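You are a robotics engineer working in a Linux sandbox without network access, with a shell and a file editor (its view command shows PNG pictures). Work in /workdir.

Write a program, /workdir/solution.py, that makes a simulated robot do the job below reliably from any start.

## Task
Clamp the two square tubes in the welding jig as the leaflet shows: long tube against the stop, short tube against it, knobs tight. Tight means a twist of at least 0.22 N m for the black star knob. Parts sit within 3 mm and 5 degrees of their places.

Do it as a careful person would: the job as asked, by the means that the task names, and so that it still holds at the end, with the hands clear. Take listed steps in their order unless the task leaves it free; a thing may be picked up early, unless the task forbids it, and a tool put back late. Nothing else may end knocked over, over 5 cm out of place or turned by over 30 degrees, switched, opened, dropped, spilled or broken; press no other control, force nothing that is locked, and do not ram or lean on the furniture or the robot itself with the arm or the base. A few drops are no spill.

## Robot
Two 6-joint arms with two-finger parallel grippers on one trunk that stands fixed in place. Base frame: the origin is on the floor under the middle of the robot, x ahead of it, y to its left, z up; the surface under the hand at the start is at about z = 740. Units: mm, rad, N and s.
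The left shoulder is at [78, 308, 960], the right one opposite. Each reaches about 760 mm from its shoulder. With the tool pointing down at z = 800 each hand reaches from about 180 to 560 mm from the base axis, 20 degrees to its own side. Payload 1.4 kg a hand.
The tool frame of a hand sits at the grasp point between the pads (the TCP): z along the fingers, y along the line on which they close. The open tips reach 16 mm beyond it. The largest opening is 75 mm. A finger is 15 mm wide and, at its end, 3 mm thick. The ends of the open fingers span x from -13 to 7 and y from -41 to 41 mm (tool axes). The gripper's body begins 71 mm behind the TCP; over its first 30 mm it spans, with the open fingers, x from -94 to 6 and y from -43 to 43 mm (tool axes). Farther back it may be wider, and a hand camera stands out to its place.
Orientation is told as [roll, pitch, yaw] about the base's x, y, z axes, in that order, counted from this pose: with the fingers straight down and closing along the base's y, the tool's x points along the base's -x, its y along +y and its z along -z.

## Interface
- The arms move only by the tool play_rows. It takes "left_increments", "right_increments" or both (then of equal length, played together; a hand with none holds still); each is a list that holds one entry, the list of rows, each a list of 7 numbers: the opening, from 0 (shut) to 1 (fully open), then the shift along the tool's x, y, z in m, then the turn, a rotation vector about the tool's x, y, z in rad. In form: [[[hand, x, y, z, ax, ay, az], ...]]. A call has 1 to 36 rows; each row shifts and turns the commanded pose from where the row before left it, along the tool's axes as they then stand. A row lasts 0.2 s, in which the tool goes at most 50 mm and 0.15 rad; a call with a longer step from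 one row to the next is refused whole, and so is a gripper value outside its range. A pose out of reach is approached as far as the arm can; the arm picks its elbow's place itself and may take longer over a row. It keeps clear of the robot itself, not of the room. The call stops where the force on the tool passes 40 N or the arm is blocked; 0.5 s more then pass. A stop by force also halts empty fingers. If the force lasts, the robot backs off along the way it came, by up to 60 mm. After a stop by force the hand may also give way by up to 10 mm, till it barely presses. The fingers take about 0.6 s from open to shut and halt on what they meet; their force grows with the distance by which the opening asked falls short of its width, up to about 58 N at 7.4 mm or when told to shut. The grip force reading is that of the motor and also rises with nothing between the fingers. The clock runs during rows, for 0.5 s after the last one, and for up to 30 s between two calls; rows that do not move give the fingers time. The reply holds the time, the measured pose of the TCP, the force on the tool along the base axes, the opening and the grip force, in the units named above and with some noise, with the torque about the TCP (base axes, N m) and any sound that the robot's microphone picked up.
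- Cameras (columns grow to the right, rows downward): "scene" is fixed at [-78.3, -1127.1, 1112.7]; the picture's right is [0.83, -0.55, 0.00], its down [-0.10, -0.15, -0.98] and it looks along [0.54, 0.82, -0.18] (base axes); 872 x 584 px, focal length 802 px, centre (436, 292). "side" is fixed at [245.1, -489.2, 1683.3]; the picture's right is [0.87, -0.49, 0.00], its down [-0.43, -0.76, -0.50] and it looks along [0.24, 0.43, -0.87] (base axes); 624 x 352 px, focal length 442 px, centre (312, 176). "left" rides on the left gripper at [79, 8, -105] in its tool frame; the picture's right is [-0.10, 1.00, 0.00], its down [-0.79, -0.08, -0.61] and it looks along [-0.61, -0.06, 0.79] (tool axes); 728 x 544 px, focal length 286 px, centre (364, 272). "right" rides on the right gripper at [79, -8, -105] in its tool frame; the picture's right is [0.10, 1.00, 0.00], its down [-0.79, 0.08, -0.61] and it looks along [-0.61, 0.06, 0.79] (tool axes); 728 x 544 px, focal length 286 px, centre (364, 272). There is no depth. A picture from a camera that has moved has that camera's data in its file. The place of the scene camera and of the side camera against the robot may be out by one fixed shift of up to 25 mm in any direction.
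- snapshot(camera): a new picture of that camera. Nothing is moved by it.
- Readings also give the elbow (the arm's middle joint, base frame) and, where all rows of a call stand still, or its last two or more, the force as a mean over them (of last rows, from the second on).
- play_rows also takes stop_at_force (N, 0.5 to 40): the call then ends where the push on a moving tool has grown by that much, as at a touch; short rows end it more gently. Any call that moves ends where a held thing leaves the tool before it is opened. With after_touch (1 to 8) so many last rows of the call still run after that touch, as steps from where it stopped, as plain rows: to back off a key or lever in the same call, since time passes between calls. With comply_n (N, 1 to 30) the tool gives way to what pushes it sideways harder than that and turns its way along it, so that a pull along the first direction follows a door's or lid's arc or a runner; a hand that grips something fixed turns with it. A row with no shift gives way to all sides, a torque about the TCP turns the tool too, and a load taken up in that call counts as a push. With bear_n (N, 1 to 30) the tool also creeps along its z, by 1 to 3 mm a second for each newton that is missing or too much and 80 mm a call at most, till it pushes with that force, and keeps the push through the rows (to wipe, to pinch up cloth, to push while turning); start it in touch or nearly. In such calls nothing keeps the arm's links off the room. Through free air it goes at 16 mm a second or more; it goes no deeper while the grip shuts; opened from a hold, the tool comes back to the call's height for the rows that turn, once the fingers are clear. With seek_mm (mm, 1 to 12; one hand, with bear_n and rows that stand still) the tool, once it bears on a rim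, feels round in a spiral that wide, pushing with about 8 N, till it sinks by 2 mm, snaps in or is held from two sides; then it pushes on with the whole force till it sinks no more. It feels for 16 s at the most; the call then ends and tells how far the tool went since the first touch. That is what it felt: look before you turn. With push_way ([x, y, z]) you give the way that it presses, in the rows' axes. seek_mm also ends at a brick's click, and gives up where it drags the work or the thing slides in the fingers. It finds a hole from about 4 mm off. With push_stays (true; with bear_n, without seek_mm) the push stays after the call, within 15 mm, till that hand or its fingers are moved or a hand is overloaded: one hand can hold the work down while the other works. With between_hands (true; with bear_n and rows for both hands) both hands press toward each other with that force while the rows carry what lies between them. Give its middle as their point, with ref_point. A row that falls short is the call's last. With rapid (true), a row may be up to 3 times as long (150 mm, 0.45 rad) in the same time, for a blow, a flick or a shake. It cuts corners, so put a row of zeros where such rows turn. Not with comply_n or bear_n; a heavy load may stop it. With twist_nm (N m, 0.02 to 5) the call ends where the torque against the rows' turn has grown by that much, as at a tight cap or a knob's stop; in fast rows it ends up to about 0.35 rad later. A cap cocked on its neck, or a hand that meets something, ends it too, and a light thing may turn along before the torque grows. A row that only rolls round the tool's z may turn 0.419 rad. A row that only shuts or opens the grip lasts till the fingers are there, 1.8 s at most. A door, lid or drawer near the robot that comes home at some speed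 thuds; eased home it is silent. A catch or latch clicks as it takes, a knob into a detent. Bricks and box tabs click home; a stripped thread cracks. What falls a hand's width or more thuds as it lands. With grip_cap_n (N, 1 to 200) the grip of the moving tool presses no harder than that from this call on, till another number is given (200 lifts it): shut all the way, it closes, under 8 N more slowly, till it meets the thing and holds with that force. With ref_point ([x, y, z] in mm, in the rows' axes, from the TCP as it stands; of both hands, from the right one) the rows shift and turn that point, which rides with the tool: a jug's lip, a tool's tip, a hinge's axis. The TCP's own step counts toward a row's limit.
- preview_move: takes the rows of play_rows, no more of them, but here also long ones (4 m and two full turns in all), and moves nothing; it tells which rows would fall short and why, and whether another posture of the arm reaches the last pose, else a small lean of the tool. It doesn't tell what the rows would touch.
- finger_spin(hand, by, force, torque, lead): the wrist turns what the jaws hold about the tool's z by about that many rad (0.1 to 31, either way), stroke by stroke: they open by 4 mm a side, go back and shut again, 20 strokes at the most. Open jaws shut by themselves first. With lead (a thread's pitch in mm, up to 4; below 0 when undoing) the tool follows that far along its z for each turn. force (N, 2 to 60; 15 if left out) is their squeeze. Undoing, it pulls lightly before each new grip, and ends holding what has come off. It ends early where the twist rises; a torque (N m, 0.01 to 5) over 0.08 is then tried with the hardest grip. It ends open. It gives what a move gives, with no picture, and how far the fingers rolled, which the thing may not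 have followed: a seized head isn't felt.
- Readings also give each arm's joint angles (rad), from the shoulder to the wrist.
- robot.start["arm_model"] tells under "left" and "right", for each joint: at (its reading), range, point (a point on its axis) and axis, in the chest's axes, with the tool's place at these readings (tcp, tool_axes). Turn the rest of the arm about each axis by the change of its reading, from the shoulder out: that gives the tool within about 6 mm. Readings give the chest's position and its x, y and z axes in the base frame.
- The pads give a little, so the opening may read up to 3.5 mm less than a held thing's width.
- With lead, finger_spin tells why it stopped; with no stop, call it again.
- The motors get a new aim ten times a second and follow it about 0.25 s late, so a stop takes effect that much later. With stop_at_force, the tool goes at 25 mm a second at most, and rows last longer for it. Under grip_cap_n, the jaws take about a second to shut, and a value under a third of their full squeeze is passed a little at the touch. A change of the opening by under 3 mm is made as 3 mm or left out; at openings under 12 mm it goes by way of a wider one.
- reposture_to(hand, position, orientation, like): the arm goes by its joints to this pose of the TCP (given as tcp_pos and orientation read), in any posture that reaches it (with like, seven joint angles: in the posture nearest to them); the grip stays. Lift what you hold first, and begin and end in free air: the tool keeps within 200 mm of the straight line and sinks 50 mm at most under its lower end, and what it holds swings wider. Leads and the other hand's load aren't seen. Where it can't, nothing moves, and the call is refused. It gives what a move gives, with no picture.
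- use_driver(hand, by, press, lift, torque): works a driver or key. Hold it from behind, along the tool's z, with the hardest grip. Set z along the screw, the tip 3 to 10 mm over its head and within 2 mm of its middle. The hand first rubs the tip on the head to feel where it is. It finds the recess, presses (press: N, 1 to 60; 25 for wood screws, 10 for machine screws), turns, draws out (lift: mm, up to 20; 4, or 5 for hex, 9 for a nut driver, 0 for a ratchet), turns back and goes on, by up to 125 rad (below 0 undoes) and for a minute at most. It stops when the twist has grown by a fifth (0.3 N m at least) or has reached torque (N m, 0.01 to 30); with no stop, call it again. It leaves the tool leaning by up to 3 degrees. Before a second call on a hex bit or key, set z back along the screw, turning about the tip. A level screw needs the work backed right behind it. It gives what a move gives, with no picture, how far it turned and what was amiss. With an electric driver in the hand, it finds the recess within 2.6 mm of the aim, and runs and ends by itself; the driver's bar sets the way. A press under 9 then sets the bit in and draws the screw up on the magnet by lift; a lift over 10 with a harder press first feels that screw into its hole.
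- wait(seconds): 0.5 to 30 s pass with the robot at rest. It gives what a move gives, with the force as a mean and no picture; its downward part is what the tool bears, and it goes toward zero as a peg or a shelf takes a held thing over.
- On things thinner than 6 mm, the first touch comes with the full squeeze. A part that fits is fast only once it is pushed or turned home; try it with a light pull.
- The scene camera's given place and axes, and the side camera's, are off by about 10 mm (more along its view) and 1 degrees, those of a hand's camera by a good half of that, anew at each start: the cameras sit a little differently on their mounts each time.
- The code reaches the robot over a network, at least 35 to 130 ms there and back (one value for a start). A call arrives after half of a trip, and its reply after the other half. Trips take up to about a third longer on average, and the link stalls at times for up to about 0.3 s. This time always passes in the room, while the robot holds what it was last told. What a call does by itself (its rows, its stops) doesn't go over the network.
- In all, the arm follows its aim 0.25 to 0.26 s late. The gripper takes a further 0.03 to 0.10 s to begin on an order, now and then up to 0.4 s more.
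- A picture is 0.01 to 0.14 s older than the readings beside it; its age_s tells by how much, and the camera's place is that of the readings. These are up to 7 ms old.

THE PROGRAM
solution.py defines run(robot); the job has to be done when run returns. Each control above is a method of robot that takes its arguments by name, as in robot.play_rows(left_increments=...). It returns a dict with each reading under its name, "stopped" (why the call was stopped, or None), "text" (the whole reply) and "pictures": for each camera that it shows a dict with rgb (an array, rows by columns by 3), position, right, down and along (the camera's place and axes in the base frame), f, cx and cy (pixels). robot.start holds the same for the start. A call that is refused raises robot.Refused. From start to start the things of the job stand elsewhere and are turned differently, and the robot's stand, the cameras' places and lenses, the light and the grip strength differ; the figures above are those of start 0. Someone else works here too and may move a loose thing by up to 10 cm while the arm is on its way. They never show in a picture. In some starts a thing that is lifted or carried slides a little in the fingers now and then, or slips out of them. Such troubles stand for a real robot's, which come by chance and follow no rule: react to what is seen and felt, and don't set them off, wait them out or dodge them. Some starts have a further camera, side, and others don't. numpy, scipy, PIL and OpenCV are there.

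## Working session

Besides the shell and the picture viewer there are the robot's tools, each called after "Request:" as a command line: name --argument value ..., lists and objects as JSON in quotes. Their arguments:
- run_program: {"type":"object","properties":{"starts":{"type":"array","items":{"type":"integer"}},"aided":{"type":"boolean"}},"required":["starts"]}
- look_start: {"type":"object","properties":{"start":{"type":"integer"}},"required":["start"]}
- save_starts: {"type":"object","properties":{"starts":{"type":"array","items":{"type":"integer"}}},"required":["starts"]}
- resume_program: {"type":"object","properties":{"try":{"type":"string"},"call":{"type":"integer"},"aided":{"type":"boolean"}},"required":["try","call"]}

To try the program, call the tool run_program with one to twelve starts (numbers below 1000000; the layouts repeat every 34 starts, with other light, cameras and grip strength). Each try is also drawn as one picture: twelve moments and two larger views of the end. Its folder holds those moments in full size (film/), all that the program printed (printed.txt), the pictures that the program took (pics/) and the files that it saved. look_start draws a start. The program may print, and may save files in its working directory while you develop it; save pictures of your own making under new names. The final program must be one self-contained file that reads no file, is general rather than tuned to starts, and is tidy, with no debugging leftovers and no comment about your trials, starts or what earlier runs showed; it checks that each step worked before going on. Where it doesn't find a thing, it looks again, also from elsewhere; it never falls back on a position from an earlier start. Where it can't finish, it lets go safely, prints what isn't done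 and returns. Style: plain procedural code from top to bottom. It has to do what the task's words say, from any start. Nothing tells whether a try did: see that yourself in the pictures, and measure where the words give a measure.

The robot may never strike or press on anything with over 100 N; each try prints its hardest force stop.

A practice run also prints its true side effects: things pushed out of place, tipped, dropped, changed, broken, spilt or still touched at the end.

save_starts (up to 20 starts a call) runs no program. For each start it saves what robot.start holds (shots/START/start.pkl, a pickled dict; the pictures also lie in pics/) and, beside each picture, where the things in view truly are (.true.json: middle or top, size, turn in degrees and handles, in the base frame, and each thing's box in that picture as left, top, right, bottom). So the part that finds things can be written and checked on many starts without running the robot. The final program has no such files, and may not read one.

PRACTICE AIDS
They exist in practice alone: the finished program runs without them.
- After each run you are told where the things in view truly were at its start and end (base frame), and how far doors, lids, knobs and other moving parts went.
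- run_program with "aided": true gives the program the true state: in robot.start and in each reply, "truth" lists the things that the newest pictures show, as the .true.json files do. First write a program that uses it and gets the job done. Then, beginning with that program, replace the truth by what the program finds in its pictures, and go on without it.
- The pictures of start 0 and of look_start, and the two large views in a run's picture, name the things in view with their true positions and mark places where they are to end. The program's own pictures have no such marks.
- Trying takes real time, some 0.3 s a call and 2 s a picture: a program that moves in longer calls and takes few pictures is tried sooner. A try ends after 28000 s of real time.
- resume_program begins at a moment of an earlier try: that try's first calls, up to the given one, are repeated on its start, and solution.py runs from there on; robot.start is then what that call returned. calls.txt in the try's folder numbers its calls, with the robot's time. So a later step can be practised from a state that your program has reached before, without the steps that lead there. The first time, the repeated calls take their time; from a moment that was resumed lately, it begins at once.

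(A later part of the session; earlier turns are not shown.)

```bash
cd /workdir && cat src/h_act.py
```

```text
# ---------------------------------------------------------------- keeping track of the things

SURVEY = [(-150, 200), (-150, 400), (10, 410), (170, 400), (170, 220), (10, 240)]


def others_than(cell, thing):
    return [other for other in cell.things if other is not thing and all(other is not arm.held for arm in cell.arms)]


def refit(cell, thing, views, prior):
    """Bring a thing's pose up to date. Tells whether the views show it about where it was."""
    model, others = SHAPES[thing.kind], others_than(cell, thing)
    fit, *moved = [fit_pose(views, model, guess, prior, others, slack=0.5 * (len(views) > 1))
                   for guess in [thing.pose, *search(views, model, [thing.pose], 14, others)]]
    fit = best_of([fit] + [other for other in moved if merit(other) > merit(fit) + 0.04])
    log("  refit", thing.kind, fit.score, fit.count, difference(fit.pose, thing.pose, model.middle) * [1, 1, 1, 57, 57, 57])  #DBG
    tilted = len(views) == 1 and size(fit.pose[2, :3] - thing.pose[2, :3]) > 5 * DEG
    there, along = fit.score > 0.55 and fit.count > 20 and not tilted, fit.pose[:3, 0]
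    ends_unseen = thing.kind in TUBES and not is_fixed(fit, along, 2)
    if ends_unseen:
        fit.pose = shifted(fit.pose, along * (along @ (thing.pose - fit.pose)[:3, 3]))
    if there:
        thing.pose = grounded(cell, thing.kind, fit.pose)
    return there and not ends_unseen


def look_over(cell, arm, places, count, near=260):
    take_turn(cell, arm)
    return [view for x, y in places for view in look_at(cell, arm, np.array([x, y, BENCH]), near, near + 60, count)]


def look_for(cell, kind):
    """Search for a missing thing: around where it was last, farther around, and then all over the bench."""
    place, anywhere = cell.last_seen.get(kind, np.zeros(3)), np.array(SURVEY + [(0, 70), (-160, 40), (150, 70)])
    arms = sorted(cell.arms, key=lambda arm: size(to_shoulder(arm, place)))
    rounds = [([(arm, anywhere * [1, SIDE[arm.hand]], 3, 230) for arm in arms], 1000)]
    if kind in cell.last_seen:
        around = circle(100, 0, place, 5)[:, :2]
        rounds[:0] = [([(arms[0], [place[:2]], 4, 200)], 150), ([(arms[0], around, 2, 220)], 260)]
    views = []
    for tours, reach in rounds:
        if missing(cell, kind):
            cell.ground = STUD_TOP
            views += [view for tour in tours for view in look_over(cell, *tour)]
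            cell.ground = BENCH
            review(cell, views, place, reach)


def review(cell, views, place, reach):
    """Check the loose things within reach of a place against new views, and add those that turn up."""
    gone = []
    for thing in cell.things:
        chosen = best_views(views, middle_of(thing), [], 5)
        if not thing.placed and size((middle_of(thing) - place)[:2]) < reach and len(chosen) > 2:
            gone += [] if refit(cell, thing, chosen, rest_leeway(thing.kind)) else [thing]
    cell.things = [thing for thing in cell.things if thing not in gone]
    cell.last_seen.update({thing.kind: middle_of(thing) for thing in gone})
    detect(cell, views, np.maximum(place[:2] - reach, WORK_LOW), np.minimum(place[:2] + reach, WORK_HIGH))
    cell.things += [thing for thing in gone if thing.kind in SLABS and missing(cell, thing.kind)]


def forget(cell, thing):
    """Strike a thing off the list, so that it is looked for again."""
    cell.things.remove(thing)
    cell.last_seen[thing.kind] = middle_of(thing)


def lose(cell, thing, why):
    forget(cell, thing)
    raise Trouble("the %s %s" % (thing.kind, why))


def plate_in(cell, view):
    """Where this view shows the plate; this takes up what the calibration leaves."""
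    plate = cell.things[0]
    for prior in (leeway(1, 0.2), leeway(3, 0.8)):
        fit = fit_pose([view], SHAPES["plate"], plate.pose, prior, others_than(cell, plate), slack=0)
        if fit.score > 0.6:
            break
    log("  plate", fit.score, fit.count, difference(fit.pose, plate.pose, np.zeros(3)) * [1, 1, 1, 57, 57, 57])  #DBG
    return fit.pose if fit.score > 0.5 else plate.pose


# ---------------------------------------------------------------- holding

def miss(arm, tool):
    return difference(tool_of(arm), tool, np.zeros(3))


def settle(arm, tool, within):
    for _ in range(4):
        glide(arm, tool)
        if size(miss(arm, tool)[:3]) < within:
            break


def backed_off(tool, distance):
    """The tool's pose farther up, in the plane of the fingers."""
    return shifted(tool, distance * unit(Z - tool[2, 1] * tool[:3, 1]))


def check_held(cell, arm):
    """Make sure that the held thing is still between the fingers."""
    thing = arm.held
    thing.pose = tool_of(arm) @ arm.grip
    if arm.width < 0.5 * arm.held_width:
        arm.held = None
        lose(cell, thing, "slipped out of the fingers")


def slips_of(model, pose, tool, hanging):
    """Poses that a held thing may have slipped into, each with the widths of the search for its edges."""
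    across, along = tool[:3, 1], pose[:3, model.longest]
    along = along - (along @ across) * across
    changes = [(-sink * Z, swing, (4, 3, 2, 1.5, 1, 1)) for sink in ((0, 4, 8, 12) if hanging else (0,))
               for swing in (0, 10, -10, 22, -22, 36, -36)]
    if model.radius > 50:
        changes += [(slide * along, swing, (12, 8, 6, 4, 3, 2, 1.5, 1, 1)) for slide in range(-40, 41, 8)
                    for swing in (0, 6, -6)]
    return [(nudged(pose, np.r_[shift, swing * DEG * across], carry(tool, PADS)), spreads)
            for shift, swing, spreads in changes]


def measure_grip(cell, arm, view, level=None):
    """Measure how the held thing sits between the fingers. With a level, it rests at that height."""
    check_held(cell, arm)
    model, tool, guess = SHAPES[arm.held.kind], view.tool, view.tool @ arm.grip
    lever, view.held = carry(tool, PADS) - carry(guess, model.middle), []
    if level is None:
        prior = leeway((1.5, 0.4, 1.5), (1, 6, 1.5), tool[:3, :3], lever)
    else:
        guess = shifted(guess, (level - guess[2, 3]) * Z)
        prior = leeway((1.5, 0.4, 1.5), (1, 3, 1.5), tool[:3, :3], lever) + leeway((99, 99, 0.7), 99)
    fit = fit_pose([view], model, guess, prior, slack=0)
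    if merit(fit) < 0.7:
        slipped = [fit_pose([view], model, slip, prior, spreads=spreads, slack=0)
                   for slip, spreads in slips_of(model, guess, tool, level is None)]
        to_beat = max(merit(fit) + 0.08, 0.5)
        gains = [merit(other) - to_beat - 0.2 * size(difference(other.pose, guess, model.middle)[3:])
                 if is_fixed(other, other.pose[:3, model.longest]) else 0 for other in slipped]
        fit = slipped[np.argmax(gains)] if max(gains) > 0 else fit
    log("  in hand", level, fit.score, fit.count, difference(inverse(tool) @ fit.pose, arm.grip, carry(inverse(arm.grip), 8 * Z)) * [1, 1, 1, 57, 57, 57], "width", arm.width)  #DBG
    if fit.score < 0.3 and fit.count > 30 and level is None:
        raise Trouble("the %s sits oddly in the fingers" % arm.held.kind)
    if fit.score > 0.45:
        arm.grip = inverse(tool) @ fit.pose
    view.held = [Record(kind=arm.held.kind, pose=tool @ arm.grip, halo=1.5)]


def hover_over(cell, arm, thing, offset):
    """Go above a thing that is to be gripped, and measure where it lies. Tells whether it is seen there."""
    travel_above(cell, arm, backed_off(thing.pose @ offset, 40), 10)
    return refit(cell, thing, [look(arm)], leeway((3, 3, 0.7), (2, 2, 4)))


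def pick_up(cell, plan):
    arm, thing = plan.arm, plan.thing
    take_turn(cell, arm)
    offset, arm.opening = inverse(thing.pose) @ plan.tool, FULL_OPENING
    if not hover_over(cell, arm, thing, offset):
        if not refit(cell, thing, look_at(cell, arm, middle_of(thing), 180, 230, 3), rest_leeway(thing.kind)):
            lose(cell, thing, "is no longer where it was")
        hover_over(cell, arm, thing, offset)
    tool = thing.pose @ offset
    askew = min((inverse(offset) @ likeness for likeness, _ in likenesses(thing.kind)),
                key=lambda grip: size(grip - plan.grip))
    slant = size(difference(askew, plan.grip, np.zeros(3))[3:])
    opening = arm.opening = plan.width + 15 * slant + 2 * FINGER_ROOM
    glide(arm, backed_off(tool, 30))
    settle(arm, tool, 2)
    log("  at grip", miss(arm, tool) * [1, 1, 1, 57, 57, 57], arm.force, "slant", slant / DEG)  #DBG
    if size(miss(arm, tool)[:3]) < 5:
        if slant > 0.2:
            glide(arm, backed_off(tool, -16 * slant), 0.07, free=False)
        set_fingers(arm, 0)
    log("  closed", miss(arm, tool) * [1, 1, 1, 57, 57, 57], arm.width, arm.force, arm.reply[arm.hand + "_finger_force"])  #DBG
    if not plan.width - 5 < arm.width < plan.width + 4 + 15 * slant:
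        set_fingers(arm, opening)
        glide(arm, backed_off(tool, 45))
        lose(cell, thing, "was not gripped as meant")
    astray = difference(inverse(tool_of(arm)) @ tool, np.eye(4), np.zeros(3))
    arm.held, arm.held_width = thing, plan.width
    arm.grip = nudged(plan.grip, astray * [1, 0, 1, 0, 1, 0], np.zeros(3))
    rise = sunk(height_map(cell, 4, [thing]), thing.kind, thing.pose[None])[0]
    glide(arm, shifted(tool_of(arm), (rise + 20) * Z), 0.2)
    check_held(cell, arm)
    if slant > 0.05 and arm.width > plan.width + 1 and thing.kind != "knob":
        arm.grip, arm.held_width = askew, round(arm.width)
        raise Trouble("the %s is held askew" % thing.kind)


def let_go(arm):
    """Ease off, open the fingers and draw them back."""
    tool = tool_of(arm)
    glide(arm, tool, free=False)
    set_fingers(arm, arm.held_width + 2 * FINGER_ROOM)
    thing, arm.held = arm.held, None
    thing.pose = tool @ arm.grip
    if thing.kind == "bridge":
        tool = tool @ frame(-30 * Z)
        glide(arm, tool, 0.3)
    glide(arm, backed_off(tool, 45), 0.3)


def advance(arm, tool, way, start, end):
    """Move the tool by stages along a way through a pose till it is held up. Tells how far it got."""
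    for stage in np.linspace(start, end, int(np.ceil((end - start) / 5)) + 1):
        glide(arm, shifted(tool, stage * way), 0.07, free=False)
        got = miss(arm, tool)[:3] @ way
        log("    stage", stage, miss(arm, tool) * [1, 1, 1, 57, 57, 57], arm.force)  #DBG
        if stage - got > 5.5:
            break
    return got


def has_room(cell, arm, tool):
    """Whether the hand can take this pose, give or take a little."""
    joints, reachable = eased(arm, tool[None])
    lean = size(difference(true_tool(arm, joints[0]), tool, np.zeros(3))[3:])
    gap = clearance(height_map(cell, 2, [arm.held]), tool[None], hand_points(arm.held_width))[0]
    return reachable[0] and lean < 4 * DEG and gap > -3


def seat(cell, arm, target, depth):
    """Lower the held thing into its place by light taps, with a new look and aim after each."""
    left, lead = np.inf, np.zeros(3)
    for tap in range(20):
        view = look(arm)
        measure_grip(cell, arm, view)
        place = plate_in(cell, view) @ target
        log("  seen at", left, difference(view.tool @ arm.grip, place, np.zeros(3)) * [1, 1, 1, 57, 57, 57])  #DBG
        if left < depth - 2 and (view.tool @ arm.grip - place)[2, 3] < depth - 4.5:
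            return
        if not has_room(cell, arm, target @ inverse(arm.grip)):
            raise Trouble("the %s has shifted in the fingers" % arm.held.kind)
        if left < depth + 4:
            measure_grip(cell, arm, view, place[2, 3] + depth - 0.5)
            log("  touch off", difference(view.tool @ arm.grip, place, np.zeros(3)) * [1, 1, 1, 57, 57, 57])  #DBG
            lead = np.clip(lead - 0.4 * (view.tool @ arm.grip - place)[:3, 3] * [1, 1, 0], -3.5, 3.5)
        spiral = turn(Z, 2.4 * tap) @ X * 0.6 * max(tap - 3, 0) ** 0.5
        tool = shifted(place @ inverse(arm.grip), lead + spiral)
        for height in (13, 9, 5):
            glide(arm, shifted(tool, (depth + height) * Z), 0.2)
        log("    over", lead, miss(arm, tool) * [1, 1, 1, 57, 57, 57])  #DBG
        left = -advance(arm, tool, -Z, 7 - depth, 12)
        check_held(cell, arm)
        if left < depth - 5:
            log("  seated after", tap + 1, left)  #DBG
            return
        if left >= depth + 4:
            glide(arm, shifted(tool_of(arm), 10 * Z), 0.2)
    raise Trouble("the %s doesn't go into its place" % arm.held.kind)


def set_down(cell, arm, tool):
    """Put the held thing down on the level or into a hole, to be taken with another grip."""
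    thing, target = arm.held, tool @ arm.grip
    in_hole = thing.kind in PINNED and np.linalg.norm(HOLES - target[:3, 3], axis=1).min() < 1
    travel_above(cell, arm, tool, 25 + PIN * in_hole)
    if in_hole:
        seat(cell, arm, target, PIN)
    else:
        with contextlib.suppress(Trouble):
            measure_grip(cell, arm, look(arm))
        advance(arm, target @ inverse(arm.grip), -Z, -3, 12)
    let_go(arm)
    thing.pose = target


def shove(cell, tube, goal):
    """Slide a tube along its cradles with the shut fingers, till it touches."""
    plan = plan_shove(cell, tube, goal)
    log("shove", plan.arm.hand, plan.cost, plan.touch[:3, 2], plan.touch[:3, 1])  #DBG
    if not np.isfinite(plan.cost):
        raise Trouble("no hand can push the %s home" % tube.kind)
    arm = plan.arm
    take_turn(cell, arm)
    arm.opening = 0
    travel_above(cell, arm, plan.start, 30)
    settle(arm, plan.start, 2)
    glide(arm, shifted(plan.touch, 16 * goal[:3, 0]), 0.07, free=False)
    log("  shoved", miss(arm, plan.touch) * [1, 1, 1, 57, 57, 57], arm.force)  #DBG
    gap = -miss(arm, plan.touch)[:3] @ goal[:3, 0]
    glide(arm, plan.start, 0.2)
    arm.opening, tube.pose = FULL_OPENING, shifted(goal, -max(gap, 0) * goal[:3, 0])
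    glide(arm, shifted(plan.start, 30 * Z))
    if gap > 4:
        raise Trouble("the %s doesn't slide home" % tube.kind)


def drag(cell, thing):
    """Press on a thing that no grip can take and draw it in. A stretched arm is soft, so the aim lies well below."""
    plan = plan_drag(cell, thing)
    log("drag", plan.arm.hand, plan.cost, plan.tool[:3, 2], plan.tool[:3, 1], plan.tool[:3, 3], plan.stroke)  #DBG
    if not np.isfinite(plan.cost):
        lose(cell, thing, "lies where no grip takes it to its place")
    arm = plan.arm
    take_turn(cell, arm)
    arm.opening = 0
    travel_above(cell, arm, plan.tool, 30)
    settle(arm, plan.tool, 2)
    start = shifted(plan.tool, 12 * plan.way - 60 * Z)
    glide(arm, start, 0.07, free=False)
    log("  pressed", miss(arm, plan.tool) * [1, 1, 1, 57, 57, 57], arm.force)  #DBG
    follow(arm, eased(arm, straight(start, shifted(start, plan.stroke * plan.way), 10))[0], 0.1, free=False)
    log("  dragged", miss(arm, plan.tool) * [1, 1, 1, 57, 57, 57], arm.force)  #DBG
    glide(arm, shifted(tool_of(arm), 40 * Z), 0.2)
    arm.opening, thing.pose = FULL_OPENING, shifted(thing.pose, plan.stroke * plan.way)
    forget(cell, thing)


def put_aside(cell, arm, rests=None):
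    """Set the held thing down at a handy free place, if there is one."""
    thing = arm.held
    grip = Record(tools=inverse(arm.grip)[None], widths=np.array([arm.held_width]), drawbacks=np.zeros(1))
    stations, drawbacks = way_stations(cell, thing, 400, rests)
    costs, tools = grip_costs(arm, height_map(cell, 4, [thing]), thing.kind, stations, grip, likenesses(thing.kind))
    costs = costs[:, 0] + np.where(drawbacks > 0, drawbacks, 5)
    if np.isfinite(costs.min()):
        with contextlib.suppress(Trouble):
            glide(arm, shifted(tool_of(arm), 30 * Z))
            set_down(cell, arm, tools[costs.argmin(), 0].astype(float))


def free_hand(cell, arm):
    """Open the fingers. What they hold is set down first: flat, else as it hangs, else right below."""
    if arm.held:
        put_aside(cell, arm)
    thing = arm.held
    if arm.held:
        put_aside(cell, arm, [(tool_of(arm) @ arm.grip)[:3, :3]])
    if arm.held:
        advance(arm, tool_of(arm), -Z, 5, tool_of(arm)[2, 3] - BENCH)
        let_go(arm)
    if thing in cell.things:
        forget(cell, thing)
    if arm.opening == 0:
        set_fingers(arm, arm.width + 2 * FINGER_ROOM)


# ---------------------------------------------------------------- screwing

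THREAD_LENGTH, THREAD_PITCH = 7.3, 1.25
KNOB_WIDTH = 35.4
TIGHT = 0.48


def turn_knob(arm, poses, start, end):
    """One stroke; where the knob resists, on by small steps. Tells whether it has become tight."""
    angle = start
    while angle < end - 1:
        stroke = eased(arm, poses(np.r_[np.arange(angle + 10, end, 10), end]))[0]
        if follow(arm, stroke, 0.65, free=False, twist_nm=0.3):
            return False
        angle = max(angle + 1, angle - miss(arm, poses([angle])[0])[5] / DEG)
        twists = [0.0]
        while angle < end + 6 and (len(twists) < 5 or max(twists[-2:]) > 0.12):
            angle += 3
            follow(arm, eased(arm, poses([angle]))[0], free=False)
            twists.append(arm.reply[arm.hand + "_ft_torque"][2])
            log("    twist", angle, twists[-1], miss(arm, poses([angle])[0]) * [1, 1, 1, 57, 57, 57], arm.reply["stopped"], [line for line in arm.reply["text"].split("\n") if "sound" in line or "crack" in line])  #DBG
            if np.mean(twists[-2:]) > TIGHT:
                return True
    return False


def screw_down(cell, knob, goal):
    """Turn a knob that sits on its stud, stroke by stroke, till it is tight."""
    plan = plan_strokes(cell, knob, goal)
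    log("strokes", plan.arm.hand, plan.cost, plan.start, plan.end, "tilt", np.arcsin(plan.tool[2, :2]) / DEG, plan.tool[:3, 3])  #DBG
    if not np.isfinite(plan.cost):
        raise Trouble("no hand can turn the knob")
    arm, height = plan.arm, np.clip(knob.pose[2, 3] - goal[2, 3], 0, THREAD_LENGTH)

    def poses(angles, rise=0):
        return goal @ frames((max(height, 0) + rise) * Z, spins(2, -np.array(angles) * DEG)) @ plan.tool

    take_turn(cell, arm)
    arm.opening = KNOB_WIDTH + 2 * FINGER_ROOM
    travel_above(cell, arm, poses([plan.start])[0], 35)
    goal = plate_in(cell, look(arm)) @ goal
    settle(arm, poses([plan.start])[0], 2)
    tight = False
    while not tight and height > -THREAD_LENGTH:
        set_fingers(arm, 0)
        if not 26 < arm.width < KNOB_WIDTH + 2:
            break
        tight = turn_knob(arm, functools.partial(poses, rise=-2 * (height > 4)), plan.start, plan.end)
        log("  stroke", height, arm.width, miss(arm, poses([plan.end])[0]) * [1, 1, 1, 57, 57, 57], arm.force, arm.reply[arm.hand + "_ft_torque"])  #DBG
        height -= THREAD_PITCH * (plan.end - plan.start) / 360
        if not tight:
            set_fingers(arm, KNOB_WIDTH + 2 * FINGER_ROOM)
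            follow(arm, eased(arm, poses(np.arange(plan.end, plan.start - 1, -10)))[0])
    arm.held, arm.held_width, arm.grip = knob, KNOB_WIDTH, inverse(plan.tool)
    let_go(arm)
    return tight
```

```bash
cd /workdir && cat src/g_plan.py src/i_job.py
```

```text
# ---------------------------------------------------------------- choosing grips

# Where a kind can be pinched: the point between the pads, the axis they close along, the width
# there, and the drawback of that grip.
PINCHES = {"cradle": [((0, 0, 15), Y, 38, 0), ((0, 16, 15), X, 22, 0.8)] + [((x, 18, 12), Z, 24, 8) for x in (-4, 4)],
           "stop": [((0, 0, 23), X, 23, 0), ((0, 0, 13), X, 23, 0.1), ((0, 0, 30), X, 23, 0.6), ((0, 0, 9), Z, 50, 8)],
           "knob": [((0, 0, 21), Y, 31.5, 0), ((0, 0, 21), X, 35.4, 0.4), ((0, 0, 14), Z, 28, 8)],
           "long tube": [((x, 0, 0), Y, 25, (x / 45) ** 2) for x in (0, 20, 35, 55, 85)],
           "short tube": [((x, 0, 0), Y, 25, (x / 40) ** 2) for x in (0, 3, 6, 20, 45)],
           "bridge": [((0, 0, 37), X, 22, 0), ((0, 24, 37), X, 22, 0.48), ((0, 68.25, 8), Y, 7.5, 8),
                      ((0, 0, 37), Z, 8, 8)]}
# How far the fingertips may reach past that point, with the drawback.
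DEPTHS = {"cradle": [(10, 0), (6, 0.3), (3, 0.8)], "stop": [(10, 0), (6, 0.3), (3, 0.8)],
          "knob": [(9, 0), (5, 0.3), (2, 0.8)], "bridge": [(9, 0), (2, 0.2)],
          "long tube": [(5, 0), (0, 0.3), (-4, 0.8)], "short tube": [(5, 0), (0, 0.3), (-4, 0.8)]}
STATION_RESTS = {"cradle": [(Y, 90), (X, 52)], "stop": [(X, 90)], "knob": [(X, 0), (X, 90), (X, 0), (X, 68)],
                 "bridge": [(X, 0), (X, 0), (Y, 90)]}
FINGERTIP, PADS = 16.0, 9 * Z
FINGER_ROOM = 6.0
REGRIP_COST = 3.0
# How far short of its place a tube is laid down, to be pushed along from there.
TUBE_GAPS = {"long tube": 14.0, "short tube": 8.0}


@functools.lru_cache
def grips_of(kind):
    """All grips of a kind: the pinch's number, the tool's pose on the thing, the pinched point, width and drawback."""
    model, grips = SHAPES[kind], []
    swings = spins(1, np.arange(0, 360, 6 if kind in TUBES else 4) * DEG)
    pinches = [(number, point, side * axis, width, drawback)
               for number, (point, axis, width, drawback) in enumerate(PINCHES[kind])
               for side in (1, -1) if side > 0 or any(point[:2]) or axis[2]]
    for (number, point, axis, width, drawback), (depth, shallow) in itertools.product(pinches, DEPTHS[kind]):
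        ahead = X if axis[2] else -Z
        for axes in np.c_[np.cross(axis, ahead), axis, ahead] @ swings:
            tool = frame(point + axes @ [1, 0, depth - FINGERTIP], axes)
            hand = carry(tool, hand_points(width + 2 * FINGER_ROOM))
            near_lens = max(60 - np.linalg.norm(model.edges[:, :3] - carry(tool, LENS), axis=1).min(), 0) / 12
            if not any(((hand @ body.planes[:, :3].T + body.planes[:, 3]).max(1) < 3).any() for body in model.solids):
                grips.append((number, tool, (FINGERTIP - depth) * Z, width, drawback + shallow + near_lens))
    return Record(**dict(zip(("numbers", "tools", "pinches", "widths", "drawbacks"), map(np.array, zip(*grips)))))


def likenesses(kind, lean=0):
    """Turns that leave a thing looking the same, or a tube nearly so, with their drawbacks."""
    if kind not in TUBES:
        return [(spun(Z, angle * DEG), 0) for angle in range(0, 360, {"stop": 15, "knob": 60}.get(kind, 180))]
    leans = [degrees for degrees in (0, 3, -3, 6, -6, 9, -9) if abs(degrees) <= lean]
    return [(spun(X, (quarter + degrees) * DEG) @ spun(Z, half), abs(degrees) / 5)
            for quarter in (0, 90, 180, 270) for degrees in leans for half in (0, PI)]


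def sunk(heights, kind, poses):
    """How far a thing has to rise from each pose to be free."""
    return np.maximum(-clearance(heights, poses, SHAPES[kind].edges[::2, :3]), 0)


def posture_costs(arm, heights, tools, rises, width):
    """How awkward each pose of the tool is; infinite where it can't be taken, or not risen from."""
    joints, reachable = solve(arm, tools)
    gaps = np.zeros(len(tools))
    points = np.vstack([hand_points(width + 2 * FINGER_ROOM), hand_points(width)])
    gaps[reachable] = clearance(heights, tools[reachable], points)
    good = gaps > 0.8
    risen, reachable = solve(arm, shifted(tools[good], np.outer(rises[good], Z)))
    tools, joints = tools[good], np.stack([joints[good], risen])
    gaps = np.min([gaps[good], *[body_gap(arm.hand, stage) / 4 for stage in joints]], axis=0)
    costs = np.full(len(good), np.inf)
    costs[good] = (2 * (1 + tools[:, 2, 2]) + 4 * tools[:, 2, 1] ** 2
                   + 2 * np.exp(-spare_travel(joints).min(0) / 0.15).sum(1)
                   + np.where(reachable & (gaps > 0.8), 3 / np.maximum(gaps, 0.8) ** 1.5, np.inf))
    return costs


def grip_costs(arm, heights, kind, poses, grips, alikes):
    """For each pose of a thing and each grip: the cost, and the pose of the tool."""
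    rises = sunk(heights, kind, poses) + 5
    costs = np.full((len(poses), len(grips.tools)), np.inf)
    tools = np.zeros(costs.shape + (4, 4), np.float32)
    for likeness, drawback in alikes:
        alike = poses @ likeness
        ups = np.einsum("pi,gij->pgj", alike[:, 2, :3], grips.tools[:, :3, :3])
        handy = (ups[..., 2] < -0.3) & (np.abs(ups[..., 1]) < 0.66)
        for width in np.unique(grips.widths):
            rows, columns = np.nonzero(handy & (grips.widths == width))
            if len(rows):
                tried = alike[rows] @ grips.tools[columns]
                new = posture_costs(arm, heights, tried, rises[rows], width) + drawback + grips.drawbacks[columns] / 2
                better = new < costs[rows, columns]
                rows, columns = rows[better], columns[better]
                costs[rows, columns], tools[rows, columns] = new[better], tried[better]
    return costs, tools


def goal_costs(arm, heights, kind, goal, grips):
    """For each grip the cost and the tool's pose at the goal, where a knob may point any way."""
    costs, tools = grip_costs(arm, heights, kind, goal[None], grips, likenesses("stop" if kind == "knob" else kind, 9))
    return costs[0], tools[0].astype(float)


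def pick_costs(arm, heights, thing, grips):
    """For each grip the cost and the tool's pose. Far off, the tool may lean and right the thing as it shuts."""
    costs, tools = grip_costs(arm, heights, thing.kind, thing.pose[None], grips, likenesses(thing.kind))
    for degrees in (8, -8, 16, -16, 22, -22, 27, -27) if costs.min() > 3 else ():
        axes = turn(X, degrees * DEG)
        leans = frames(grips.pinches - (grips.pinches + abs(degrees) / 10 * Z) @ axes.T, axes)
        leaned = Record(tools=grips.tools @ leans, widths=grips.widths + abs(degrees) // 4,
                        drawbacks=2 * grips.drawbacks)
        new, tried = grip_costs(arm, heights, thing.kind, thing.pose[None], leaned, likenesses(thing.kind))
        better = new + abs(degrees) / 4 < costs
        costs[better], tools[better] = new[better] + abs(degrees) / 4, tried[better]
    return costs[0], tools[0].astype(float)


def way_stations(cell, thing, count=200, rests=None):
    """Poses in which a thing can be set down for another grip, with their drawbacks."""
    kind, draw = thing.kind, cell.random.uniform
    heights = height_map(cell, 12, [thing])
    floor = cv2.erode(heights, np.ones((21, 21)))
    rests = rests or [turn(axis, degrees * DEG) for axis, degrees in STATION_RESTS.get(kind, [(X, 0)])]
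    stations = []
    if kind in PINNED:
        holes = [hole for hole in HOLES if heights[tuple(map_cells(hole))] < 1]
        angles = np.arange(0, PI, PI / 6 if kind == "cradle" else PI)
        stations = [(spun(Z, angle, hole), 0) for hole in holes for angle in angles]
    for attempt in range(30 * count):
        rest, place = rests[attempt % len(rests)], np.array([draw(-170, 170), draw(-420, 420)])
        pose = set_on(kind, turn(Z, draw(-PI, PI)) @ rest, place, heights[tuple(map_cells(place))])
        under = tuple(map_cells(carry(pose, SHAPES[kind].edges[::4, :3])).T)
        if heights[under].max() - floor[under].min() < 1.5 and heights[under].max() < -4:
            stations.append((pose, float(kind in PINNED or slope(pose) > 0.3) + size(place) / 600))
            if len(stations) >= count:
                break
    return tuple(map(np.array, zip(*stations)))


def plan_transfer(cell, thing, goal, failures):
    """The first stage of the cheapest way to the goal: the arm, its grip and where it puts the thing.

    Plans that have failed count against their arm and their pinch, and bring in some chance.
    """
    kind, grips, heights = thing.kind, grips_of(thing.kind), height_map(cell, 4, [thing])
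    picks, tools = map(np.array, zip(*[pick_costs(arm, heights, thing, grips) for arm in cell.arms]))
    picks += [[0.3 * (arm is not cell.working)] for arm in cell.arms]
    for failed in failures:
        picks += 0.3 * cell.random.random(picks.shape) + 0.5 * (grips.numbers == failed.number)
        picks[cell.arms.index(failed.arm)] += 0.4
    direct, arrivals = map(np.array, zip(*[goal_costs(arm, heights, kind, goal, grips) for arm in cell.arms]))
    onward = direct
    if np.isfinite(picks.min() + direct.min()) and (picks + direct).min() > picks.min() + direct.min() + REGRIP_COST:
        stations, drawbacks = way_stations(cell, thing)
        halts, stays = map(np.array, zip(*[grip_costs(arm, heights, kind, stations, grips, likenesses(kind))
                                           for arm in cell.arms]))
        for _ in range(4):
            remaining = (halts + onward[:, None]).min((0, 2)) + drawbacks + REGRIP_COST
            onward = np.minimum(direct, (halts + remaining[:, None]).min(1))
    totals = picks + onward
    hand, grip = np.unravel_index(totals.argmin(), totals.shape)
    plan = Record(thing=thing, arm=cell.arms[hand], cost=totals[hand, grip], tool=tools[hand, grip],
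                  grip=inverse(grips.tools[grip]), width=grips.widths[grip], number=grips.numbers[grip],
                  direct=direct[hand, grip] <= onward[hand, grip])
    arrival = arrivals[hand, grip] if plan.direct else stays[hand, (halts[hand, :, grip] + remaining).argmin(), grip]
    plan.target = arrival @ plan.grip
    return plan


def plan_shove(cell, tube, goal):
    """The arm, and its poses before and at the touch, to push a tube home with the shut fingers."""
    way, end = goal[:3, 0], carry(goal, SHAPES[tube.kind].corners[:, 0].min() * X)
    yaws, pitches, rolls = np.meshgrid(np.arange(0, 360, 10), np.arange(-60, 41, 10), np.arange(-20, 21, 10))
    axes = pointing(yaws.ravel() * DEG, pitches.ravel() * DEG, rolls.ravel() * DEG)
    axes = axes[np.abs(axes[:, :, 2] @ way + 0.1) < 0.2]
    fingers = carry_all(frames(-FINGERTIP * axes[:, :, 2], axes), hand_points(0))
    lead = np.where(fingers[..., 2] < 13, fingers @ way, 0).max(1)
    touches = frames(end - FINGERTIP * axes[:, :, 2] - np.outer(lead, way), axes)
    starts, rises = shifted(touches, -(TUBE_GAPS[tube.kind] + 18) * way), np.full(len(axes), 30)
    heights = height_map(cell, 4, [tube])
    costs = np.array([lead / 5 + sum(posture_costs(arm, heights, tools, rises, 0) for tools in (starts, touches))
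                      + 2 * (arm is not cell.working) for arm in cell.arms])
    hand, best = np.unravel_index(costs.argmin(), costs.shape)
    return Record(arm=cell.arms[hand], cost=costs[hand, best], start=starts[best], touch=touches[best])


def plan_drag(cell, thing):
    """The arm, its pose just above a far thing, and the way and stroke by which the shut fingers can draw it in."""
    count, draw, middle = 30000, cell.random.uniform, middle_of(thing)
    arm = min(cell.arms, key=lambda arm: size(to_shoulder(arm, middle)))
    way, heights = unit(to_shoulder(arm, middle)), height_map(cell, 4, [thing])
    free = sunk(heights, thing.kind, shifted(thing.pose, np.outer(np.arange(5, 70, 5), way))) < 3
    stroke = 5 * np.cumprod(free).sum()
    axes = pointing(draw(-PI, PI, count), draw(-1.3, 1.3, count), draw(-1.3, 1.3, count))
    spots = cell.random.choice(carry(thing.pose, SHAPES[thing.kind].core), count)
    tips = np.c_[spots[:, :2], np.full(count, corners_of(thing)[:, 2].max() + 9)] - 6 * way
    tools, rises = frames(tips - FINGERTIP * axes[:, :, 2], axes), np.full(count, 45)
    costs = np.linalg.norm(spots - middle, axis=1) / 30 + sum(
        posture_costs(arm, heights, shifted(tools, along * way - 15 * Z), rises, 0) for along in (0, stroke))
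    cost = costs.min() if stroke >= 15 and size(to_shoulder(arm, middle)) > 560 else np.inf
    return Record(arm=arm, cost=cost, tool=tools[costs.argmin()], way=way, stroke=stroke)


def plan_strokes(cell, knob, goal):
    """The arm, the grip and the range of angles for long and easy strokes that screw a knob down."""
    grips, heights = grips_of("knob"), height_map(cell, 4, [knob])
    turned = goal @ frames(np.zeros(3), spins(2, -np.arange(36) * 10 * DEG))
    plans = []
    for arm in cell.arms:
        costs = grip_costs(arm, heights, "knob", turned, grips, [(np.eye(4), 0)])[0]
        sums = np.cumsum([np.roll(costs, -steps, 0) for steps in range(19)], axis=0)
        for steps in (18, 12, 6, 4):
            totals = sums[steps] / (steps + 1) + 12 / steps + 0.3 * (arm is not cell.working)
            start, grip = np.unravel_index(totals.argmin(), totals.shape)
            plans.append(Record(cost=totals[start, grip], arm=arm, tool=grips.tools[grip],
                                start=10.0 * start, end=10.0 * (start + steps)))
    return min(plans, key=lambda plan: plan.cost)




# ---------------------------------------------------------------- the job

TUBE_LEVEL = 20.5
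STEPS = [("cradle", spun(Z, PI / 2, (50, 50, 0))), ("cradle", spun(Z, PI / 2, (50, -50, 0))),
         ("cradle", frame((0, 0, 0))), ("cradle", frame((-50, 0, 0))), ("stop", frame((50, 100, 0))),
         ("long tube", spun(Z, PI / 2, (50, -11.5, TUBE_LEVEL))), ("short tube", frame((-22.5, 0, TUBE_LEVEL))),
         ("bridge", frame((-25, 0, 0)))] + [("knob", frame((*stud, 41))) for stud in STUDS]
# How far above its place a thing first meets the jig.
ENTRY = {"cradle": PIN, "stop": PIN, "long tube": 16, "short tube": 16, "bridge": STUD_TOP - 33, "knob": STUD_TOP - 41}


def get_ready(cell):
    """Calibrate both arms and find the parts."""
    for arm in cell.arms:
        park(cell, arm)
    views = []
    for arm in cell.arms[::-1]:
        take_turn(cell, arm)
        arm.base = cell.arms[-1].base
        lock_on_plate(cell, arm)
        views += gauge_arm(cell, arm)
        views += look_over(cell, arm, np.array(SURVEY) * [1, SIDE[arm.hand]], 2)
    for view in views:
        view.tool = true_tool(view.arm, view.joints, view.sense)
        view.camera = view.tool @ camera_mount(view.arm.hand, view.arm.flaws)
    cell.ground = BENCH
    detect(cell, views)
    for slab in [thing for thing in cell.things if thing.kind in SLABS]:
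        refit(cell, slab, best_views(views, middle_of(slab), [], 8), rest_leeway(slab.kind))
    for kind in [kind for kind in STOCK if missing(cell, kind)][:1]:
        look_for(cell, kind)


def next_stage(cell, kind, goal, failures):
    """The plan that takes a thing of this kind one stage toward its place."""
    entry = shifted(goal, -TUBE_GAPS.get(kind, 0) * goal[:3, 0])
    loose = [thing for thing in cell.things if thing.kind == kind and not thing.placed]
    in_the_way = [thing for thing in loose if distance_from(cell.things[0], middle_of(thing)) < 0]
    plans = [plan_transfer(cell, thing, entry, failures) for thing in in_the_way or loose]
    plan = min(plans, key=lambda plan: plan.cost)
    log(kind, plan.arm.hand, plan.cost, "direct" if plan.direct else "VIA", plan.width, "no", plan.number, "tilt", np.arcsin(plan.tool[2, :2]) / DEG, plan.thing.pose[:3, 3], slope(plan.thing.pose) / DEG)  #DBG
    return plan


def carry_out(cell, plan):
    """Pick the thing up and put it where the plan says. Returns it if it has arrived in the jig."""
    if not np.isfinite(plan.cost):
        drag(cell, plan.thing)
        return None
    pick_up(cell, plan)
    arm, kind, tool = plan.arm, plan.thing.kind, plan.target @ inverse(plan.arm.grip)
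    if not plan.direct:
        set_down(cell, arm, tool)
        return None
    travel_above(cell, arm, tool, 38 if kind in TUBES else ENTRY[kind] + 12)
    seat(cell, arm, plan.target, ENTRY[kind])
    let_go(arm)
    return plan.thing


def has_arrived(thing, goal):
    """Whether a knob already sits on the goal's stud, or a tube lies in its cradles."""
    offset = carry(inverse(goal), thing.pose[:3, 3])
    if thing.kind in TUBES:
        return size(offset[1:]) < 3 and -22 < offset[0] < 3 and abs(thing.pose[:3, 0] @ goal[:3, 0]) > np.cos(3 * DEG)
    return thing.kind == "knob" and slope(thing.pose) < 0.2 and size(offset[:2]) < 4 and offset[2] < ENTRY["knob"] - 3


def check_place(cell, thing, goal):
    """Judge whether the thing is placed, with more pictures where one leaves doubt. Tells whether they show it."""
    model, arm = SHAPES[thing.kind], cell.working
    alike = min((goal @ likeness for likeness, _ in likenesses(thing.kind)), key=lambda pose: size(pose - thing.pose))
    prior = leeway((5, 0.7, 1) if thing.kind in TUBES else (0.5, 0.5, 4), (3, 3, 6), goal[:3, :3])
    turns = {"cradle": range(-75, 91, 15), "knob": range(0, 60, 15)}.get(thing.kind, [0])
    guesses = [thing.pose] + [alike @ spun(Z, angle * DEG) for angle in turns]
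    guesses += [shifted(guess, rise * Z) for guess in guesses[1:] for rise in (6, 12)]
    guesses += [shifted(alike, -gap * goal[:3, 0]) for gap in (4, 8, 12, 16) if thing.kind in TUBES]
    views = [look(arm)]
    for more in (0, 2, 2):
        views += look_at(cell, arm, carry(goal, model.middle), 150, 200, more) if more else []
        for view in views[-more:]:
            view.camera = inverse(plate_in(cell, view)) @ view.camera
        fit = best_of(fit_pose(views, model, guess, prior, others_than(cell, thing), slack=0.3) for guess in guesses)
        error = difference(fit.pose, alike, np.zeros(3)) * [1, 1, 1, 1, 1, thing.kind not in ROUND]
        log("  in place", fit.score, fit.count, error * [1, 1, 1, 57, 57, 57], goal[:3, 0] @ fit.weight[:3, :3] @ goal[:3, 0])  #DBG
        if fit.score > 0.55 and is_fixed(fit, goal[:3, 0]) and size(error[:3]) < 2.6 and size(error[3:]) < 4 * DEG:
            thing.pose, thing.placed = goal, True
            return True
    if fit.score > 0.55:
        thing.pose, thing.placed = fit.pose, False
    return fit.score > 0.55


def finish(cell, thing, goal):
    """Push a tube home or screw a knob tight, and check that the thing sits right."""
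    if thing.kind in TUBES:
        shove(cell, thing, goal)
    fast = thing.kind != "knob" or screw_down(cell, thing, goal)
    if not check_place(cell, thing, goal):
        lose(cell, thing, "is not in its place")
    thing.placed = thing.placed and fast
    if not thing.placed:
        raise Trouble("the %s does not sit right" % thing.kind)


def is_upset(cell):
    """Look whether a mishap has turned an empty cradle or shifted a tube that isn't clamped yet."""
    placed = [thing for thing in cell.things if thing.placed]
    tubes = [thing for thing in placed if thing.kind in TUBES]
    empty = [thing for thing in placed
             if thing.kind == "cradle" and all(distance_from(tube, middle_of(thing)) > 0 for tube in tubes)]
    movable = [] if any(thing.kind == "knob" for thing in placed) else empty + tubes
    for thing in movable:
        check_place(cell, thing, thing.pose)
    return not all(thing.placed for thing in movable)


def install(cell, kind, goal):
    """Bring a thing into its place, trying again where something goes wrong. Leaves off if that upsets the jig."""
    failures, mishap = [], False
    for _ in range(12):
        if missing(cell, kind):
            look_for(cell, kind)
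        loose = [thing for thing in cell.things if thing.kind == kind and not thing.placed]
        if not loose:
            raise Trouble("the %s is not to be found" % kind)
        if mishap and is_upset(cell):
            return
        plan, mishap = None, False
        try:
            thing = next((thing for thing in loose if has_arrived(thing, goal)), None)
            if not thing:
                plan = next_stage(cell, kind, goal, failures)
                thing = carry_out(cell, plan)
            if thing:
                finish(cell, thing, goal)
                return
        except Trouble as trouble:
            print("Trying again:", trouble)
            log("SETBACK", trouble)  #DBG
            failures, mishap = failures + [plan] * bool(plan), True
            free_hand(cell, cell.working)
        checkpoint(cell, "stage")  #DBG
    raise Trouble("the %s does not get into its place" % kind)


def steps_undone(cell):
    placed = [thing for thing in cell.things if thing.placed]
    return [(kind, goal) for kind, goal in STEPS
            if not any(thing.kind == kind and np.array_equal(thing.pose, goal) for thing in placed)]


def run(robot):
    robot = Counted(robot)  #DBG
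    cell = set_up(robot)
    try:
        get_ready(cell)
        checkpoint(cell, "ready")  #DBG
        for _ in range(2 * len(STEPS)):
            if steps_undone(cell):
                install(cell, *steps_undone(cell)[0])
                checkpoint(cell, "step")  #DBG
    except (Trouble, robot.Refused) as trouble:
        print("Stopped:", trouble)
    dump(cell)  #DBG
    for arm in cell.arms:
        with contextlib.suppress(Trouble, robot.Refused):
            free_hand(cell, arm)
            park(cell, arm)
    if steps_undone(cell):
        print("Not done:", ", ".join(kind for kind, _ in steps_undone(cell)))
```

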